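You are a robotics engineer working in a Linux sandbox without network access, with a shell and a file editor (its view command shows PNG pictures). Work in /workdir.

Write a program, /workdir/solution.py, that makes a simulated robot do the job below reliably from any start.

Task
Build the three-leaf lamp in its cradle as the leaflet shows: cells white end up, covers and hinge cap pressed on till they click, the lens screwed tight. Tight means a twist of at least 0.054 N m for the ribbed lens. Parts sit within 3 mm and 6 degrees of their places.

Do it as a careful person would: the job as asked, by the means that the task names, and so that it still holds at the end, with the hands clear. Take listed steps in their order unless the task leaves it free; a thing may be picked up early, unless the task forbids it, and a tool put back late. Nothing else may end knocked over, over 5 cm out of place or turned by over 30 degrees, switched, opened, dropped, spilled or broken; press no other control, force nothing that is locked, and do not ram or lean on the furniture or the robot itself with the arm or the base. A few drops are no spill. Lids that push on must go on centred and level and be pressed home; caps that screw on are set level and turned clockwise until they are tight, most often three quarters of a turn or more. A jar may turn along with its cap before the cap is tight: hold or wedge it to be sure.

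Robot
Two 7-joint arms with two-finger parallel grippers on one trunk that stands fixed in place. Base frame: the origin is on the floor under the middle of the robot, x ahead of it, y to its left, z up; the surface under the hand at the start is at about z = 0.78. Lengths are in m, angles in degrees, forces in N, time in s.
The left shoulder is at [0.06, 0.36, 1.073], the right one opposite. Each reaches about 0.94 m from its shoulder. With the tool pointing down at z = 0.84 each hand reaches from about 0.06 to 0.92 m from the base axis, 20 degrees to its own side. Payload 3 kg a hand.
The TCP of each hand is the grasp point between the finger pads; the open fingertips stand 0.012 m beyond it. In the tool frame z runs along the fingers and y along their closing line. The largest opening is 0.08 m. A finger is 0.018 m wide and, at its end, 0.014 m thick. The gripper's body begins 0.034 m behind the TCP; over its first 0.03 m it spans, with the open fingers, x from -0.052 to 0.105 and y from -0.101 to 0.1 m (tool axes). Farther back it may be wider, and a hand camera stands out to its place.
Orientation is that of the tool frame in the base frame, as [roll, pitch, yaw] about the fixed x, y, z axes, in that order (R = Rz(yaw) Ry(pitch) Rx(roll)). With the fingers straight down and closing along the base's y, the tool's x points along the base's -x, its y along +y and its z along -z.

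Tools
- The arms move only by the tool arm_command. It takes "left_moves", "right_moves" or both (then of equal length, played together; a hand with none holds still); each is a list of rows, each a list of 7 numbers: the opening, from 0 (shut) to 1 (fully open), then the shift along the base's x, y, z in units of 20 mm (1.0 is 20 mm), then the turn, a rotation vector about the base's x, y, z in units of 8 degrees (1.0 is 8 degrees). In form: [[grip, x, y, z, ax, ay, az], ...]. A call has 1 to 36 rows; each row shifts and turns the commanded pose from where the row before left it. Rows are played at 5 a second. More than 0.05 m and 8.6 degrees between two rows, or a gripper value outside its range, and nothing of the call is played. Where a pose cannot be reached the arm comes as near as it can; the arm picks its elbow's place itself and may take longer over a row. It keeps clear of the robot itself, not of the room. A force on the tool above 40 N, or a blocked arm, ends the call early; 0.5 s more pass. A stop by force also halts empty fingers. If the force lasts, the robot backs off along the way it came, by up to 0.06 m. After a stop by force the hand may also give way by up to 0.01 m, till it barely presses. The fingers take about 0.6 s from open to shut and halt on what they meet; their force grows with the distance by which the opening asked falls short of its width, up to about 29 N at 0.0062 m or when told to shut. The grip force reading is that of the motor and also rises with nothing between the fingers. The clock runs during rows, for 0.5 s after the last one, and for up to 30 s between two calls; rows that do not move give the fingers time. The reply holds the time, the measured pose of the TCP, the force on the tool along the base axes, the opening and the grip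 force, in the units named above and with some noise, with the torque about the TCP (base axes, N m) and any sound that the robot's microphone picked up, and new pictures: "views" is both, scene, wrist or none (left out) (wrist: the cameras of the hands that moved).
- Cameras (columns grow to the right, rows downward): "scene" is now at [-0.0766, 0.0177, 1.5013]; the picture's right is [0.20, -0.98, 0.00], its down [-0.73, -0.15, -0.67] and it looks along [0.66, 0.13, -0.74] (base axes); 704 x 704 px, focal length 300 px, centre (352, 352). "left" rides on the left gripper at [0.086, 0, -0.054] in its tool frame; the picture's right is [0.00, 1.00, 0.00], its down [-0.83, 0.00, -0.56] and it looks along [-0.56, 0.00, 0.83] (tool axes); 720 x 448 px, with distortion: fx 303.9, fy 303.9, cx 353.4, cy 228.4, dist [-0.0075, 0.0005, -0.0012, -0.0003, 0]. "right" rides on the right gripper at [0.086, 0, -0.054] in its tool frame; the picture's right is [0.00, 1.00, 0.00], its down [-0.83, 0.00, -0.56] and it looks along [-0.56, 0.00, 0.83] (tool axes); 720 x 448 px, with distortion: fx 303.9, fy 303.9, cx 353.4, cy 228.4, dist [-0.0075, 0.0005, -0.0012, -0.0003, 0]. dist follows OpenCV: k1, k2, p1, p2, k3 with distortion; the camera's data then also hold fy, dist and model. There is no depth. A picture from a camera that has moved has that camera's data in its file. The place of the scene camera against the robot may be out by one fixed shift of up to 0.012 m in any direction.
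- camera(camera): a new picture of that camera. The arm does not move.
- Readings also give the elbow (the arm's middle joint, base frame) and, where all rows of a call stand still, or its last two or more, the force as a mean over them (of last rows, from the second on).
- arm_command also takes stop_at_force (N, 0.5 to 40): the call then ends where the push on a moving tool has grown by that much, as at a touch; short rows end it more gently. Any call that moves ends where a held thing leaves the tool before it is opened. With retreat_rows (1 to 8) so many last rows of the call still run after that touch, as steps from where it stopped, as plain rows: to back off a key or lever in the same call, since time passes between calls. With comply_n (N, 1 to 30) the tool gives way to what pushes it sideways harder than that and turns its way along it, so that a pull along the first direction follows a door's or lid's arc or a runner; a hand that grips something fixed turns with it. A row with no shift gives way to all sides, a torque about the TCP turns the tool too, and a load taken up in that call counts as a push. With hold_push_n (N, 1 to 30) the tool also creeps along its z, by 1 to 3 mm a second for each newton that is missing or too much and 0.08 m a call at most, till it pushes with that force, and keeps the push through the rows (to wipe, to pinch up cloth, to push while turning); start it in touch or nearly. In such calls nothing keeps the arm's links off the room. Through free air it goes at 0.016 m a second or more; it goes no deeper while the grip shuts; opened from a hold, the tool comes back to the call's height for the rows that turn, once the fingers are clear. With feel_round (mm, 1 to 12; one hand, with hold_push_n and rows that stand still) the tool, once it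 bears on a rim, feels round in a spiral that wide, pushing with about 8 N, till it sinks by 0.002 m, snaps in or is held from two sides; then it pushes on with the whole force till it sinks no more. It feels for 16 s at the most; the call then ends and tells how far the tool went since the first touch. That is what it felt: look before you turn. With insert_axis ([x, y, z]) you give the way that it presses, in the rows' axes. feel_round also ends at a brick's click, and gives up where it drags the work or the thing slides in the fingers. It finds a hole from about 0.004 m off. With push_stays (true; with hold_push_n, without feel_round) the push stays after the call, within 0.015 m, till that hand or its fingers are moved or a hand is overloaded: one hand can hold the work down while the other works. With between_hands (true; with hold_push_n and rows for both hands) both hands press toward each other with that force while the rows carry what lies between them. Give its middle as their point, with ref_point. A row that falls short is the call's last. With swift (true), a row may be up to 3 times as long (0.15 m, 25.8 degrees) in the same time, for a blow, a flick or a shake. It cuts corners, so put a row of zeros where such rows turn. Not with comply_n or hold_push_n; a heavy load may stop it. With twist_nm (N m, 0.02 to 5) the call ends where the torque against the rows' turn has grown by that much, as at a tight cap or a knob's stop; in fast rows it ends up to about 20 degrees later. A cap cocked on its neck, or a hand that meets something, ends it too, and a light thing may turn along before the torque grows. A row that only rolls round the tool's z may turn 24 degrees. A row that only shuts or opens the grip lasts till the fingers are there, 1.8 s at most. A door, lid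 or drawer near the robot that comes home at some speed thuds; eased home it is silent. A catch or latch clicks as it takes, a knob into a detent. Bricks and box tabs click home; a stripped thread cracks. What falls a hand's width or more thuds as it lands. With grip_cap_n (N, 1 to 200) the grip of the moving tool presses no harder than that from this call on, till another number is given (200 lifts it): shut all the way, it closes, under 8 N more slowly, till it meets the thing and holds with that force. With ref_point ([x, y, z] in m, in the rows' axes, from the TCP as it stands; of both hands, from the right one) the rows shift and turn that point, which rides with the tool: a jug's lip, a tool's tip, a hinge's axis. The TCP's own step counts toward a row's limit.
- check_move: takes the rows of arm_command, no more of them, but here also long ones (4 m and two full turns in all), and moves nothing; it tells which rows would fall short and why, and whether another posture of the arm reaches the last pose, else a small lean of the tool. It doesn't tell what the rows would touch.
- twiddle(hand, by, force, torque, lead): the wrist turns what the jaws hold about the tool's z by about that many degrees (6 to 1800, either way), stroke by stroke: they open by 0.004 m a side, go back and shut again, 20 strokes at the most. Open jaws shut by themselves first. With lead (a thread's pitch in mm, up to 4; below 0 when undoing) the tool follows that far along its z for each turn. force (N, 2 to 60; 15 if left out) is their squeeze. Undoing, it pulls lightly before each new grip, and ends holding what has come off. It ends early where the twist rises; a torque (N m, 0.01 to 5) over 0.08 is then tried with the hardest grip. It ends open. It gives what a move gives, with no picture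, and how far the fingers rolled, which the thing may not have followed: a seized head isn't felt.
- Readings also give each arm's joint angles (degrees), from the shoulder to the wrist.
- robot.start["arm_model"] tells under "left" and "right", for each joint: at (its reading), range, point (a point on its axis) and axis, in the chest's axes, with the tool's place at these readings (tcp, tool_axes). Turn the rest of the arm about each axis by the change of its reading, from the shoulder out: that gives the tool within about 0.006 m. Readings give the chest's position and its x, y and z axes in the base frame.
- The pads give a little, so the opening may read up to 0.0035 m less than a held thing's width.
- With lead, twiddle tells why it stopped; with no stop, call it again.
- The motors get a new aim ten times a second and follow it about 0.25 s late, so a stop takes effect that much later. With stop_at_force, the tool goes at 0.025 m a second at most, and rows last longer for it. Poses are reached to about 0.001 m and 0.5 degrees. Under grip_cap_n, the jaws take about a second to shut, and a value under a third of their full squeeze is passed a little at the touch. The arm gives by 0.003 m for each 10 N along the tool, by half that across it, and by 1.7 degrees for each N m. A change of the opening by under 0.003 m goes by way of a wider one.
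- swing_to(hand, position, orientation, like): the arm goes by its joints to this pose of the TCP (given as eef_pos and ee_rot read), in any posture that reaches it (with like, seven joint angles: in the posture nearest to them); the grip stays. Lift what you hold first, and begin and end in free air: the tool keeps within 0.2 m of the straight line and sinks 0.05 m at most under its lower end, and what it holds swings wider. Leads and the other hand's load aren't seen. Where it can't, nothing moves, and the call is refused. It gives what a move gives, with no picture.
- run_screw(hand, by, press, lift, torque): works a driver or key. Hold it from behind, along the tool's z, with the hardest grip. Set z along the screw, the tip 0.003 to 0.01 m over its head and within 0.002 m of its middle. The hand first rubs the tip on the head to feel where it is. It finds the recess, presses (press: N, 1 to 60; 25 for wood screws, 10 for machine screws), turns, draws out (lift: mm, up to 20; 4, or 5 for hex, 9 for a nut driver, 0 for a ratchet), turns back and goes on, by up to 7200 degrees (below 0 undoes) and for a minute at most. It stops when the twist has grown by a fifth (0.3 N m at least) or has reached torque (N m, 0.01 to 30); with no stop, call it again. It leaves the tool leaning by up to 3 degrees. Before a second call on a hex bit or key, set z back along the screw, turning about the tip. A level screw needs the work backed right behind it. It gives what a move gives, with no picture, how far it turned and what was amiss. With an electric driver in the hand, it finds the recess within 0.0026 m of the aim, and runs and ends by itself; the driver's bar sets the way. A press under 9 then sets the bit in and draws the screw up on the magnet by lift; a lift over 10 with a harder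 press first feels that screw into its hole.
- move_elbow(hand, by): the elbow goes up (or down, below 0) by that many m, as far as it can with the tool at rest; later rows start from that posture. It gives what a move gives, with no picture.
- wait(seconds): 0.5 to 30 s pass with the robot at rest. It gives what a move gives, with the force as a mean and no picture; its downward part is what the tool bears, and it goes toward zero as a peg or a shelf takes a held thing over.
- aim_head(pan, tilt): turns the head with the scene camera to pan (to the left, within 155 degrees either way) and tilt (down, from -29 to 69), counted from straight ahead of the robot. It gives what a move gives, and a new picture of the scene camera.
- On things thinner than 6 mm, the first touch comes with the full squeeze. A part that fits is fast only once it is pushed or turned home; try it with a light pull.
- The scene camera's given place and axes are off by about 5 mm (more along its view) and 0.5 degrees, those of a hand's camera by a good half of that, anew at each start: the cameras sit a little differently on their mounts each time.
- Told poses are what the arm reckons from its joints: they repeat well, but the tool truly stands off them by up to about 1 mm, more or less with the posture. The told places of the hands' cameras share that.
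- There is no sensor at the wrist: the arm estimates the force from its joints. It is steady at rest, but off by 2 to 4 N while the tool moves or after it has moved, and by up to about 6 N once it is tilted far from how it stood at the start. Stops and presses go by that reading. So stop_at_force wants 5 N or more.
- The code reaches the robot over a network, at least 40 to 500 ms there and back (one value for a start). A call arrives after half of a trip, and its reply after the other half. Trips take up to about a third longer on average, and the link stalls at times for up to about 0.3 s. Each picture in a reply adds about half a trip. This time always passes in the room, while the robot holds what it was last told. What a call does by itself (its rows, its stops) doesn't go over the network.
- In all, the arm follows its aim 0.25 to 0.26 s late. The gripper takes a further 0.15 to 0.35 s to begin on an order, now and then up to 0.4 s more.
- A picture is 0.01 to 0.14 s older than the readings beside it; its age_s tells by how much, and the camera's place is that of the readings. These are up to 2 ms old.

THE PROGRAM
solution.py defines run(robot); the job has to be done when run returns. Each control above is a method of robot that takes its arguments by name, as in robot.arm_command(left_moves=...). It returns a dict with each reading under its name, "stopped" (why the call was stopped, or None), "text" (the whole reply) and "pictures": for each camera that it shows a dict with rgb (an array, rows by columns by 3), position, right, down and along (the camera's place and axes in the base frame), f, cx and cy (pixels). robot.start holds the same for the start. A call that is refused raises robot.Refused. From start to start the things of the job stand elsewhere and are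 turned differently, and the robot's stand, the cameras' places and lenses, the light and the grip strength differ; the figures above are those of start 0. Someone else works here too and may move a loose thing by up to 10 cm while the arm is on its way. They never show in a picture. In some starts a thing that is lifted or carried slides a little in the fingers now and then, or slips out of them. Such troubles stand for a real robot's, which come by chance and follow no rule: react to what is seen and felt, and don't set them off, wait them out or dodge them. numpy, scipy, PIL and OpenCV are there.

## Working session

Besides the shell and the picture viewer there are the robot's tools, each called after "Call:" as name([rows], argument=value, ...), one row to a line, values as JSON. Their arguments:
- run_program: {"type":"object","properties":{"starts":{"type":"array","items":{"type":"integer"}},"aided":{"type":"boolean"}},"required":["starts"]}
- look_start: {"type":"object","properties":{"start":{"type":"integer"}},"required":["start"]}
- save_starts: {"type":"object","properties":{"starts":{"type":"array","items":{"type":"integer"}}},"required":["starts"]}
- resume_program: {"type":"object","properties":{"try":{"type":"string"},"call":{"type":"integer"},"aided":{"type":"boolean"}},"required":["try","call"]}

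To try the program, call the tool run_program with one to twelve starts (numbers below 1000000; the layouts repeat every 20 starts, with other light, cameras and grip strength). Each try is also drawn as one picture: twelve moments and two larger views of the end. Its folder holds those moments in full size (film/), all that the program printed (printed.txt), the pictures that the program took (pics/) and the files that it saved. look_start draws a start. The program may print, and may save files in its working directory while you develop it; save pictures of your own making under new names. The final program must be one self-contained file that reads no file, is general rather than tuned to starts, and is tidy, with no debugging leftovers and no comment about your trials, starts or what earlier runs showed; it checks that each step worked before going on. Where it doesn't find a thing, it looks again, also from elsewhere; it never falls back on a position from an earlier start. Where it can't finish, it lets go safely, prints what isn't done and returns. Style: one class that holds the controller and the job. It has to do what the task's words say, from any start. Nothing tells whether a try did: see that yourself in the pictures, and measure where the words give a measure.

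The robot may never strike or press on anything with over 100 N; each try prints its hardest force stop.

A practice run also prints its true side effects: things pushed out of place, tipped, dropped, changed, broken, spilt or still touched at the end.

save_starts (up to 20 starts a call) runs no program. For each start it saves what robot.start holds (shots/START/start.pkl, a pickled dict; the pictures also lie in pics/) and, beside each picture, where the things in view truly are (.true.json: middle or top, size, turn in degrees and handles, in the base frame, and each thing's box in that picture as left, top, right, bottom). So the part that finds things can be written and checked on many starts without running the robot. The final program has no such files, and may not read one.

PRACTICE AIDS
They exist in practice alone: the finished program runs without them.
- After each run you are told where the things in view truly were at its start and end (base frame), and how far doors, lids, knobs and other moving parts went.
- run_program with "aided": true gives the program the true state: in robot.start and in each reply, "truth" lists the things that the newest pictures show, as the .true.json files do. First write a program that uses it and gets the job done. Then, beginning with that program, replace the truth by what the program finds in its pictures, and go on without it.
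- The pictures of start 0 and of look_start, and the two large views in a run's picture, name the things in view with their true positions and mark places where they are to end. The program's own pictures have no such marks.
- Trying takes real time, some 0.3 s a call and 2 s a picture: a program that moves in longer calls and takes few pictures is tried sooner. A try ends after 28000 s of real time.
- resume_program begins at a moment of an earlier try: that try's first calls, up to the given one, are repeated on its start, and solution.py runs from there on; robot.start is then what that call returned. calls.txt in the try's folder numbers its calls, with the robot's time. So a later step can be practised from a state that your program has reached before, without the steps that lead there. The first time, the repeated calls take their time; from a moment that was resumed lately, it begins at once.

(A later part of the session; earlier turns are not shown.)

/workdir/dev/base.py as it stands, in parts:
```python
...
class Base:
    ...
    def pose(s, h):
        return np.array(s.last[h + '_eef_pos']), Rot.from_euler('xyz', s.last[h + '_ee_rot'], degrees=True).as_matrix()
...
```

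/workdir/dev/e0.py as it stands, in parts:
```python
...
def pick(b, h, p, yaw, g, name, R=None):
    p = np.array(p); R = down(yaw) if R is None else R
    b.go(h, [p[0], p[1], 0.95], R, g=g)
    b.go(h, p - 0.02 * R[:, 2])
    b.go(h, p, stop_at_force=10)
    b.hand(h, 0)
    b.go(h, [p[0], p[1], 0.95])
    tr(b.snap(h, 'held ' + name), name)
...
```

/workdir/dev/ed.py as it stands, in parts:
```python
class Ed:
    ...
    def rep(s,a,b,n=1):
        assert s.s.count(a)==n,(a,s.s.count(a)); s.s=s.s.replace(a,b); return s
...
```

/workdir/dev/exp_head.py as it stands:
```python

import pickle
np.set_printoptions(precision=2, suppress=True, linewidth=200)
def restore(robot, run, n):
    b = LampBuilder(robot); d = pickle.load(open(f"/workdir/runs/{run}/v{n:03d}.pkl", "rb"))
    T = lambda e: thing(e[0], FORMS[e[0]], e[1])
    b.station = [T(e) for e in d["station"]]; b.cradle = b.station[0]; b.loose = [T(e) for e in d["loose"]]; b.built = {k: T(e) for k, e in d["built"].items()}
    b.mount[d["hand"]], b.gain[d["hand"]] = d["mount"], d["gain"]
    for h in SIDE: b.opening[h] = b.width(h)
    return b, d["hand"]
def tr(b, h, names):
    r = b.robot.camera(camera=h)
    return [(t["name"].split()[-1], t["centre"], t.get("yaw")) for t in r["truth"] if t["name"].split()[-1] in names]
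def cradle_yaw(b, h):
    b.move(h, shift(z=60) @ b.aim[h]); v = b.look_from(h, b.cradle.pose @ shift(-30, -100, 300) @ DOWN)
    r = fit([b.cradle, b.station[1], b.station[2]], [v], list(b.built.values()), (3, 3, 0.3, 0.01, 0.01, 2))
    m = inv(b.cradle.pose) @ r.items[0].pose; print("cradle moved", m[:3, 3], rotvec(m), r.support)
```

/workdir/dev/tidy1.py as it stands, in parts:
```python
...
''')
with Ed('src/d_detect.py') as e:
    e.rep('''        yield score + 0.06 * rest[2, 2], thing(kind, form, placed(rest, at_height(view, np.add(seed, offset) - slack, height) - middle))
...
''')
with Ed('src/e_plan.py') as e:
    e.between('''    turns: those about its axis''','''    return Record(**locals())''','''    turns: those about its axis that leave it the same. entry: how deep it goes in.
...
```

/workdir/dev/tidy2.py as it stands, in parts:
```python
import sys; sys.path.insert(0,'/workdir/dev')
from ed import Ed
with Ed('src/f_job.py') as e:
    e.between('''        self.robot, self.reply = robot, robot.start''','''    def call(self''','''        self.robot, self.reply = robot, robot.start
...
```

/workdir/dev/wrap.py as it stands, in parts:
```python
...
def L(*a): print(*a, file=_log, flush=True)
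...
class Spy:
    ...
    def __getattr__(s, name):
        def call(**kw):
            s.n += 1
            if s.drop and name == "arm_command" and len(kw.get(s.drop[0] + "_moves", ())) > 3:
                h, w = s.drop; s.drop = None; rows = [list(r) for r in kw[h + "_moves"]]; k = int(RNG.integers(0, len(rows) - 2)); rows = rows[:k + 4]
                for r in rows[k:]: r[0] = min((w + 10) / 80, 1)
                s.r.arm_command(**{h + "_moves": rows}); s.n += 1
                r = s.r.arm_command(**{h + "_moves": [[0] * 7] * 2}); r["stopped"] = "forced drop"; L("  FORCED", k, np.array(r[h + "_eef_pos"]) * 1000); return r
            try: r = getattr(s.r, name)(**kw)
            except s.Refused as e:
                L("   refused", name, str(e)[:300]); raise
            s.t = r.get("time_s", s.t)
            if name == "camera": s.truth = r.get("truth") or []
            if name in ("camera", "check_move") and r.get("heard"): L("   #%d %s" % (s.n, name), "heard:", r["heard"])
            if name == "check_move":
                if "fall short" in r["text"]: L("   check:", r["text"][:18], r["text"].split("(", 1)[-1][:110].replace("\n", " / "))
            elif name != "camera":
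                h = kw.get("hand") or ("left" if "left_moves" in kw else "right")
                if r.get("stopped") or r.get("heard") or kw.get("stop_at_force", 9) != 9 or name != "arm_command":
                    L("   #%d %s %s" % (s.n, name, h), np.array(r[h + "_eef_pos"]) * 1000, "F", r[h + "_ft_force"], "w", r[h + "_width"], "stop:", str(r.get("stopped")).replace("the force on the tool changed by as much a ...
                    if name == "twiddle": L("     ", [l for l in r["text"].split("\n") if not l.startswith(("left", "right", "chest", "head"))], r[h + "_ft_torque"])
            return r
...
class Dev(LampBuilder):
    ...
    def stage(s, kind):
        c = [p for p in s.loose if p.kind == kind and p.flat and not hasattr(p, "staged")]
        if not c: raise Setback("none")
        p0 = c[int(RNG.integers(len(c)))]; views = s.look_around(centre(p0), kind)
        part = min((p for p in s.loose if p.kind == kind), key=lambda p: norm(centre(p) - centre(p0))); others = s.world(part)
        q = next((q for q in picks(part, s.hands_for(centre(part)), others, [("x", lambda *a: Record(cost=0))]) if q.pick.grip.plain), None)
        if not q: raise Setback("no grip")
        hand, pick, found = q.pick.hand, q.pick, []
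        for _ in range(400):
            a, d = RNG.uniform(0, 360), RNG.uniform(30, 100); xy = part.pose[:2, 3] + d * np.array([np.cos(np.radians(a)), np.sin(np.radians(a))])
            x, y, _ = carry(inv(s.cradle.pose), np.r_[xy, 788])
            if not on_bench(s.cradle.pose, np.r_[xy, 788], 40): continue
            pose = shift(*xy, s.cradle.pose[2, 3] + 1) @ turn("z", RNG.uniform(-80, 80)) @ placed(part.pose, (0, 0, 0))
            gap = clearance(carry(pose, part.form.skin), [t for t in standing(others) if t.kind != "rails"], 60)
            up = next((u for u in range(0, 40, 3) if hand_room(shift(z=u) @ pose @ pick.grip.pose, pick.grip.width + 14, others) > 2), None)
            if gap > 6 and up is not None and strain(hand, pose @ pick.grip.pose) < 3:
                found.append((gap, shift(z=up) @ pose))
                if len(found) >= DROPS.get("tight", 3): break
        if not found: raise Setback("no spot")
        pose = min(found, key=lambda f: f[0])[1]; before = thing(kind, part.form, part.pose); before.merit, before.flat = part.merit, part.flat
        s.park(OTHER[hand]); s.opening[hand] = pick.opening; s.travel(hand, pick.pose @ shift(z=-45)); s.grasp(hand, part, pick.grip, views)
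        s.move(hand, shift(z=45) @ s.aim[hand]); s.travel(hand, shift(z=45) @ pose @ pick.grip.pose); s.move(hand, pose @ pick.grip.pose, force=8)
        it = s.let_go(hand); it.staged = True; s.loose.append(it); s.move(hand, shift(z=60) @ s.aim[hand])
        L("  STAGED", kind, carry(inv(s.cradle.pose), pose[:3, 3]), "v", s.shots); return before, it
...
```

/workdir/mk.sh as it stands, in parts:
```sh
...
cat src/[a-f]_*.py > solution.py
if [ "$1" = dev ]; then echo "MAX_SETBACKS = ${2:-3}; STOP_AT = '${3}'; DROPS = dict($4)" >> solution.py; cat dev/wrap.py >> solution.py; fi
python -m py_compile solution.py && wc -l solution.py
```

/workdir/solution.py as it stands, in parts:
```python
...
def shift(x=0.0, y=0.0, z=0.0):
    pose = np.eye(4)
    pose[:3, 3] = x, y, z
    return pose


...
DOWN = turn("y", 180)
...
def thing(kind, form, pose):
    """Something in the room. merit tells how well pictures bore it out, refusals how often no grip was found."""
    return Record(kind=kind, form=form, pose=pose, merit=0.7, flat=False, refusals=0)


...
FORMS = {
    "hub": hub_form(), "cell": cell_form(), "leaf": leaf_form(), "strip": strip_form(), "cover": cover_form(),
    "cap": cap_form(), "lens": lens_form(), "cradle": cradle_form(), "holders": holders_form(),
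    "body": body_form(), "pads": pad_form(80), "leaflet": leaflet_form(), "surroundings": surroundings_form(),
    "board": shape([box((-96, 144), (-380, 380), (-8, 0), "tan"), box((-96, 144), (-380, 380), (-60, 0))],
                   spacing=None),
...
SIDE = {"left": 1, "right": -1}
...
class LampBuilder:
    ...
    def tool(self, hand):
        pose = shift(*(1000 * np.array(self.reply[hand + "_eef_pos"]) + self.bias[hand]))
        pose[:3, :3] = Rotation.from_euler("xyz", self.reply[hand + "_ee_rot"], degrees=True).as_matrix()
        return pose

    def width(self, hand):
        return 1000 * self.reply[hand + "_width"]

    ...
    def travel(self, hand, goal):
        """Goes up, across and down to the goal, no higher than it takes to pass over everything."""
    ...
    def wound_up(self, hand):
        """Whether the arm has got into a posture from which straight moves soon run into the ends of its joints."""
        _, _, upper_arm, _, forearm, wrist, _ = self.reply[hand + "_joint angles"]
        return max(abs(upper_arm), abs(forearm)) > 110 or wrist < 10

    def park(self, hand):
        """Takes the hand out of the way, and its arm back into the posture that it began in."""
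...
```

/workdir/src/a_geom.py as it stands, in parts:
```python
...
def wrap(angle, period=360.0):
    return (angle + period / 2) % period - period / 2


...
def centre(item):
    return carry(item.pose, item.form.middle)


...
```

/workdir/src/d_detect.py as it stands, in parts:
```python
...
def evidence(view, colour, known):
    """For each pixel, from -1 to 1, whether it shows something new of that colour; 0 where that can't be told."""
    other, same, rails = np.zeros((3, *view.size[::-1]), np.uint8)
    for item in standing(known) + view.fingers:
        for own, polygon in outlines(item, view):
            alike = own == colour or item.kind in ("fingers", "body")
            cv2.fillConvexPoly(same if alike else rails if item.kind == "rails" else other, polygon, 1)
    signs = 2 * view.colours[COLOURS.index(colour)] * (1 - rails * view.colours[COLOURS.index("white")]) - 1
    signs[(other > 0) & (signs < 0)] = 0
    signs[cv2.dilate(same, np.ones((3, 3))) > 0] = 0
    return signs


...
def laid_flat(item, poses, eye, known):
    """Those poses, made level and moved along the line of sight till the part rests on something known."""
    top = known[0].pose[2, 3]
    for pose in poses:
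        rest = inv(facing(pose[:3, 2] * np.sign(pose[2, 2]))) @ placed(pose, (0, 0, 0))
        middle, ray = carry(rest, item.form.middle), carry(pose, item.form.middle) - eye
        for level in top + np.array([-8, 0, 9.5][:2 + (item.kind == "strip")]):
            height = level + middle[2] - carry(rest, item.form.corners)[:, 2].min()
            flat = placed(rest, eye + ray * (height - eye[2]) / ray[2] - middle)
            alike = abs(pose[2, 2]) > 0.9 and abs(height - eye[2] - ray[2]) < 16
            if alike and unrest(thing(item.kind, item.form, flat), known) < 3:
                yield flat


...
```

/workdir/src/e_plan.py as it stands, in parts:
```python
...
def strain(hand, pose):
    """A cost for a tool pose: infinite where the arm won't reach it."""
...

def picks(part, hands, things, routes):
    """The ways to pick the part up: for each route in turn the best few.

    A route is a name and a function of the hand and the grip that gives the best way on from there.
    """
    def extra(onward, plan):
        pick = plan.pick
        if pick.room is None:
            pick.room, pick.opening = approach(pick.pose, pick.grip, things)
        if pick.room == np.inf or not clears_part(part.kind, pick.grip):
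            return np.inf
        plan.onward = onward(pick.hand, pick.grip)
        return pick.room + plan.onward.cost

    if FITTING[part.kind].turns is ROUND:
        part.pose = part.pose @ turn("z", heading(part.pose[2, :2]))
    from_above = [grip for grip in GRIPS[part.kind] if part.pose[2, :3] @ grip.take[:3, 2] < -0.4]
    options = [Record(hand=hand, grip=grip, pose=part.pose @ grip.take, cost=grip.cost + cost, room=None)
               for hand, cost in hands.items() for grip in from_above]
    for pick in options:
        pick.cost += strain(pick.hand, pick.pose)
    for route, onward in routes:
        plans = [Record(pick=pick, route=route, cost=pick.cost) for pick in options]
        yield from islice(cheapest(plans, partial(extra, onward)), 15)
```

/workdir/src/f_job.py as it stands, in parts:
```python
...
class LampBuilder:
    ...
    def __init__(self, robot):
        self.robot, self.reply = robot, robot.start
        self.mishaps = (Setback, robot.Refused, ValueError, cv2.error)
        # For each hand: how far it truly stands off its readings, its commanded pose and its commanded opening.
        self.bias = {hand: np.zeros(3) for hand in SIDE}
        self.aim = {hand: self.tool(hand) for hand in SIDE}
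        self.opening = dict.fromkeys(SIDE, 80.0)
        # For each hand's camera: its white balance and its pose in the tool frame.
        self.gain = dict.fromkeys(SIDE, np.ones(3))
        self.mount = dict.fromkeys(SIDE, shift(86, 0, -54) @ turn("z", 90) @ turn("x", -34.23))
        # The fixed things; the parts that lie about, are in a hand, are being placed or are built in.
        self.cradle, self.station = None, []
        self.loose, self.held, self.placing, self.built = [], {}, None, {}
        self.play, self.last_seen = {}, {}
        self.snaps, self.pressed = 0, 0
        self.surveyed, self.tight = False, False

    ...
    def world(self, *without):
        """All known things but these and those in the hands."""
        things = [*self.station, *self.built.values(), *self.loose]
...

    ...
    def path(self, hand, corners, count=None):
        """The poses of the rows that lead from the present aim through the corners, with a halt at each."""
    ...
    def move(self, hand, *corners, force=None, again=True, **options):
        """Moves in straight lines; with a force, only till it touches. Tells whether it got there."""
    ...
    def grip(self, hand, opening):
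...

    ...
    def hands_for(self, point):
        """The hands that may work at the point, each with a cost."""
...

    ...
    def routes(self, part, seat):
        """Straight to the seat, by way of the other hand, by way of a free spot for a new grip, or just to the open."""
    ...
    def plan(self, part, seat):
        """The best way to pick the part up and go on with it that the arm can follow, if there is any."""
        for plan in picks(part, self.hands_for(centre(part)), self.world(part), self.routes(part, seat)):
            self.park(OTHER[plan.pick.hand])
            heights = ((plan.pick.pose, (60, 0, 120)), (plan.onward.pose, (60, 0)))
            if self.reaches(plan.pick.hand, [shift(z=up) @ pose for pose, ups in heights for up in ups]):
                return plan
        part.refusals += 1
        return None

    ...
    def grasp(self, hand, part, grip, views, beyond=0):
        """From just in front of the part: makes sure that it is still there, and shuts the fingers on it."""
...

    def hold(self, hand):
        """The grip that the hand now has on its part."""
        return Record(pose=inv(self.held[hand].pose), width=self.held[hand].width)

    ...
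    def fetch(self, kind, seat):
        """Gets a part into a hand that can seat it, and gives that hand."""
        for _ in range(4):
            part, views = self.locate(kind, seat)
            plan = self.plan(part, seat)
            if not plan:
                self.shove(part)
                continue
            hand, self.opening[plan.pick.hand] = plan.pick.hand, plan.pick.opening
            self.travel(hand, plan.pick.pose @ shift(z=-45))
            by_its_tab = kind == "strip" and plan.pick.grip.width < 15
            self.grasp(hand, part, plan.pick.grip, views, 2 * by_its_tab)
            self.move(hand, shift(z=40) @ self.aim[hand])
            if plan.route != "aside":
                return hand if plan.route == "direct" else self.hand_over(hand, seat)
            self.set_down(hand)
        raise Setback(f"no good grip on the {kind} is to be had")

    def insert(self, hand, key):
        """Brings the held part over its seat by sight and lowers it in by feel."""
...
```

Call:
resume_program(try="038_start75", call=492, aided=true)

```text
start 75: the program ran to its end; ended at 814 s after 6 calls; force stops 0; side effects: tl cap is still touched; picture: runs/039_start75/film.png
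truly, at the start (base frame, m): orange hub middle [0.739, 0.26, 0.825], turned -70.0 degrees; purple cell middle [0.745, 0.485, 0.805], turned -16.0 degrees; grey leaf middle [0.591, 0.435, 0.794], turned 74.0 degrees; light strip middle [0.597, -0.155, 0.8], turned -90.0 degrees; purple cell middle [0.603, 0.25, 0.813], turned -90.0 degrees; grey leaf middle [0.859, 0.422, 0.787], turned 98.0 degrees; light strip middle [0.675, -0.155, 0.8], turned -90.0 degrees; purple cell middle [0.603, 0.205, 0.813], turned -90.0 degrees; grey leaf middle [0.779, 0.385, 0.794], turned -87.0 degrees; light strip middle [0.753, -0.155, 0.8], turned -90.0 degrees; opal cover middle [0.791, -0.238, 0.794], turned -174.0 degrees; opal cover middle [0.578, -0.26, 0.794], turned 57.0 degrees; opal cover middle [0.759, -0.344, 0.792], turned -124.0 degrees; orange hinge cap middle [0.743, 0.146, 0.801], turned -90.0 degrees; ribbed lens middle [0.743, -0.042, 0.801], turned -90.0 degrees; lamp cradle middle [0.672, 0.05, 0.825], turned -90.0 degrees
truly, at the end (base frame, m): orange hub middle [0.658, 0.05, 0.833], turned -90.0 degrees; purple cell middle [0.659, 0.063, 0.857], turned -63.0 degrees; grey leaf middle [0.731, 0.05, 0.863], turned 0.0 degrees; light strip middle [0.609, 0.125, 0.862], turned -59.0 degrees; purple cell middle [0.658, 0.038, 0.857], turned -97.0 degrees; grey leaf middle [0.612, 0.119, 0.863], turned 120.0 degrees; light strip middle [0.738, 0.05, 0.862], turned 180.0 degrees; purple cell middle [0.637, 0.05, 0.857], turned -148.0 degrees; grey leaf middle [0.611, -0.018, 0.863], turned -120.0 degrees; light strip middle [0.608, -0.023, 0.862], turned -120.0 degrees; opal cover middle [0.609, 0.124, 0.872], turned -60.0 degrees; opal cover middle [0.737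, 0.05, 0.872], turned 0.0 degrees; opal cover middle [0.608, -0.023, 0.872], turned -120.0 degrees; orange hinge cap middle [0.601, -0.1, 1.043], turned -153.0 degrees; ribbed lens middle [0.769, -0.002, 0.801], turned -55.0 degrees; lamp cradle middle [0.672, 0.05, 0.825], turned -90.0 degrees
truly, parts that move: green press button slides from 0 (shut) to 5 (open) mm: -0 at the start, -0 to -0 on the way, -0 at the end
left [-103.8, 68.6, 127.1, 147.4, 163.7, -32.7, -201.0] True [ 352.4  225.7 1128.8]
right [16.5, 14.6, 2.8, 139.2, 89.0, 89.4, -131.6] False [406.8 -19.7 970.3]
time_s: 803.4
left_eef_pos: [0.4, 0.5205, 1.1301]
left_ee_rot: [-179.9, 0.2, 179.9]
left_ft_force: [-1.5, -0.5, -0.8]
left_ft_torque: [0.29, -0.15, -0.09]
left_width: 0.0248
left_finger_force: 0.2
left_joint angles: [-80.2, -47.8, 43.0, 139.8, 31.0, 80.5, -53.8]
left_elbow: [0.0829, 0.16, 1.33]
right_eef_pos: [0.407, -0.0197, 0.9702]
right_ee_rot: [90.7, 67.8, -159.5]
right_ft_force: [-3.4, -0.9, -1.1]
right_ft_torque: [0.25, 0.46, -0.3]
right_width: 0.0533
right_finger_force: 24.7
right_joint angles: [16.5, 14.6, 2.8, 139.2, 89.0, 89.4, -131.6]
right_elbow: [0.2121, -0.3109, 1.358]
chest position: [-0.0, -0.0, 1.0731]
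chest axes: [[1.0, 0.0, 0.0], [0.0, 1.0, 0.0], [0.0, 0.0, 1.0]]
head pan, tilt: [2.7, 47.4]
left [-80.2, -47.8, 43.0, 139.8, 31.0, 80.5, -53.8] False [ 400.   520.5 1130.1]
right [16.5, 14.6, 2.8, 139.2, 89.0, 89.4, -131.6] False [407.  -19.7 970.2]
left [-80.2, -47.8, 43.0, 139.8, 31.0, 80.5, -53.8] [ 400.1  520.4 1130.1] 24.8 806.7
right [-67.9, -40.9, 34.7, 140.6, 22.6, 76.2, -46.0] [ 400.  -520.2 1130.1] 53.3 806.7
left [-91.2, -42.8, 84.2, 118.1, 44.8, 73.5, -24.8] [ 599.5  299.7 1050.3] 24.8 814.1
right [-85.6, -39.7, 96.9, 106.4, 41.4, 72.8, -1.0] [ 600.5  -99.9 1050.1] 53.3 814.1
```

```bash
cd /workdir; cat src/[a-f]_*.py dev/exp_head.py > solution.py; cat >> solution.py <<'E'
def run(robot):
    b, h = restore(robot, "038_start75", 146)
    b.held["right"] = thing("cap", FORMS["cap"], shift(z=20) @ DOWN); b.held["right"].width = 53.8; b.opening["right"] = 0.0
    class R:
        Refused = robot.Refused
        start = {"left_joint angles": [0.5, -6.0, 3.3, 120.9, 0.4, 65.2, 3.6], "right_joint angles": [10.0, -7.6, 4.8, 117.5, 0.7, 70.1, 14.6]}
        def __getattr__(s, n): return getattr(robot, n)
    b.robot = R()
    b.park("left")
    for h in SIDE: print(h, b.reply[h + "_joint angles"], b.wound_up(h), b.tool(h)[:3, 3])
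    b.wound_up = lambda hand: True
    b.aim["right"] = shift(400, -520, 1130) @ DOWN
    b.park("right")
    for h in SIDE: print(h, b.reply[h + "_joint angles"], b.tool(h)[:3, 3], b.width(h), b.reply["time_s"])
    del b.wound_up
    b.travel("right", shift(600, -100, 1050) @ DOWN); b.travel("left", shift(600, 300, 1050) @ DOWN)
    for h in SIDE: print(h, b.reply[h + "_joint angles"], b.tool(h)[:3, 3], b.width(h), b.reply["time_s"])
E
```

```text
(no output)
```

Call:
resume_program(try="038_start75", call=492, aided=true)

```text
start 75: the program ran to its end; ended at 816 s after 6 calls; force stops 0; side effects: tl cap is still touched; picture: runs/040_start75/film.png
truly, at the start (base frame, m): orange hub middle [0.739, 0.26, 0.825], turned -70.0 degrees; purple cell middle [0.745, 0.485, 0.805], turned -16.0 degrees; grey leaf middle [0.591, 0.435, 0.794], turned 74.0 degrees; light strip middle [0.597, -0.155, 0.8], turned -90.0 degrees; purple cell middle [0.603, 0.25, 0.813], turned -90.0 degrees; grey leaf middle [0.859, 0.422, 0.787], turned 98.0 degrees; light strip middle [0.675, -0.155, 0.8], turned -90.0 degrees; purple cell middle [0.603, 0.205, 0.813], turned -90.0 degrees; grey leaf middle [0.779, 0.385, 0.794], turned -87.0 degrees; light strip middle [0.753, -0.155, 0.8], turned -90.0 degrees; opal cover middle [0.791, -0.238, 0.794], turned -174.0 degrees; opal cover middle [0.578, -0.26, 0.794], turned 57.0 degrees; opal cover middle [0.759, -0.344, 0.792], turned -124.0 degrees; orange hinge cap middle [0.743, 0.146, 0.801], turned -90.0 degrees; ribbed lens middle [0.743, -0.042, 0.801], turned -90.0 degrees; lamp cradle middle [0.672, 0.05, 0.825], turned -90.0 degrees
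truly, at the end (base frame, m): orange hub middle [0.658, 0.05, 0.833], turned -90.0 degrees; purple cell middle [0.659, 0.063, 0.857], turned -63.0 degrees; grey leaf middle [0.731, 0.05, 0.863], turned 0.0 degrees; purple cell middle [0.658, 0.038, 0.857], turned -97.0 degrees; grey leaf middle [0.612, 0.119, 0.863], turned 120.0 degrees; purple cell middle [0.637, 0.05, 0.857], turned -148.0 degrees; grey leaf middle [0.611, -0.018, 0.863], turned -120.0 degrees; opal cover middle [0.609, 0.124, 0.872], turned -60.0 degrees; opal cover middle [0.737, 0.05, 0.872], turned 0.0 degrees; opal cover middle [0.608, -0.023, 0.872], turned -120.0 degrees; orange hinge cap middle [0.598, -0.099, 1.042], turned -156.0 degrees; ribbed lens middle [0.769, -0.002, 0.801], turned -55.0 degrees; lamp cradle middle [0.672, 0.05, 0.825], turned -90.0 degrees; beige kit board middle [0.675, 0.05, 0.796], turned -90.0 degrees; lamp leaflet middle [0.917, 0.111, 0.913], turned -91.0 degrees; green press button middle [0.946, -0.291, 0.857], slid to -0.0 (shut 0.0, open 0.005)
truly, parts that move: driver board turns from 0 (shut) to 170 (open) degrees: -0 at the start, -0 to -0 on the way, -0 at the end; driver board turns from 0 (shut) to 170 (open) degrees: -0 at the start, -0 to -0 on the way, -0 at the end; green press button slides from 0 (shut) to 5 (open) mm: -0 at the start, -0 to -0 on the way, -0 at the end
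left [-21.1, -33.1, -3.5, 141.8, -2.0, 71.2, -23.4] False [ 399.4  520.4 1130.8]
right [16.5, 14.6, 2.8, 139.2, 89.0, 89.5, -131.6] False [407.  -19.6 970.2]
left [-21.1, -33.0, -3.5, 141.7, -2.0, 71.2, -23.4] [ 400.1  520.3 1130.3] 24.8 808.4
right [0.7, -35.6, -21.8, 141.4, -13.0, 72.7, -13.4] [ 399.9 -520.6 1129.5] 53.3 808.4
left [-9.1, 0.7, 15.5, 121.1, -0.2, 58.2, 6.5] [ 600.8  299.9 1048.9] 24.8 815.8
right [19.6, 10.0, 6.5, 108.9, -1.2, 61.2, 26.5] [ 600.1  -99.5 1050.3] 53.3 815.8
```

```bash
cd /workdir; python - <<'E'
import sys; sys.path.insert(0,'/workdir/dev')
from ed import Ed
with Ed('src/e_plan.py') as e:
    e.rep('''def picks(part, hands, things, routes):
    """The ways to pick the part up: for each route in turn the best few.

    A route is a name and a function of the hand and the grip that gives the best way on from there.
    """
''','''def alike(pose, other):
    """Whether two poses are within 12 mm and 18 degrees of each other."""
    return norm(pose[:3, 3] - other[:3, 3]) < 12 and (pose[:3, :3] * other[:3, :3]).sum() > 2.9


def picks(part, hands, things, routes, failed):
    """The ways to pick the part up: for each route in turn the best few.

    A route is a name and a function of the hand and the grip that gives the best way on from there.
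    failed: tool poses at which a grip has not worked; those like them come later.
    """
''')
    e.rep('''        pick.cost += strain(pick.hand, pick.pose)
''','''        pick.cost += strain(pick.hand, pick.pose) + 1.5 * sum(alike(pick.pose, pose) for pose in failed)
''')
with Ed('src/d_detect.py') as e:
    e.rep('''            alike = abs(pose[2, 2]) > 0.9 and abs(height - eye[2] - ray[2]) < 16
            if alike and''','''            near = abs(pose[2, 2]) > 0.9 and abs(height - eye[2] - ray[2]) < 16
            if near and''')
    e.rep('''            alike = own == colour or item.kind in ("fingers", "body")
            cv2.fillConvexPoly(same if alike else''','''            masks = own == colour or item.kind in ("fingers", "body")
            cv2.fillConvexPoly(same if masks else''')
with Ed('src/f_job.py') as e:
    e.rep('''        self.play, self.last_seen = {}, {}
''','''        self.play, self.last_seen, self.failed_grips = {}, {}, []
''')
    e.rep('''        for plan in picks(part, self.hands_for(centre(part)), self.world(part), self.routes(part, seat)):
''','''        hands = self.hands_for(centre(part))
        for plan in picks(part, hands, self.world(part), self.routes(part, seat), self.failed_grips):
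''')
    e.rep('''            hand, self.opening[plan.pick.hand] = plan.pick.hand, plan.pick.opening
            self.travel(hand, plan.pick.pose @ shift(z=-45))
            by_its_tab = kind == "strip" and plan.pick.grip.width < 15
            self.grasp(hand, part, plan.pick.grip, views, 2 * by_its_tab)
            self.move(hand, shift(z=40) @ self.aim[hand])
            if plan.route != "aside":
''','''            hand = plan.pick.hand
            self.pick_up(part, plan.pick, views)
            if plan.route != "aside":
''')
    e.rep('''    def hold(self, hand):
''','''    def pick_up(self, part, pick, views):
        """Goes to the part, grips it as planned and lifts it."""
        by_its_tab = part.kind == "strip" and pick.grip.width < 15
        self.opening[pick.hand] = pick.opening
        try:
            self.travel(pick.hand, pick.pose @ shift(z=-45))
            self.grasp(pick.hand, part, pick.grip, views, 2 * by_its_tab)
        except Setback:
            self.failed_grips.append(pick.pose)
            raise
        self.move(pick.hand, shift(z=40) @ self.aim[pick.hand])

    def hold(self, hand):
''')
with Ed('dev/wrap.py') as e:
    e.rep('''[("x", lambda *a: Record(cost=0))])''','''[("x", lambda *a: Record(cost=0))], [])''')
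    e.rep('''            s.t = r.get("time_s", s.t)
''','''            s.t = r.get("time_s", s.t)
            if name == "arm_command":
                for h in SIDE:
                    j = r[h + "_joint angles"]
                    if h + "_moves" in kw and (max(abs(j[2]), abs(j[4])) > 100 or j[5] < 15): L("   ODD #%d" % s.n, h, j)
''')
E
./mk.sh dev 12
```

```text
2096 solution.py
```

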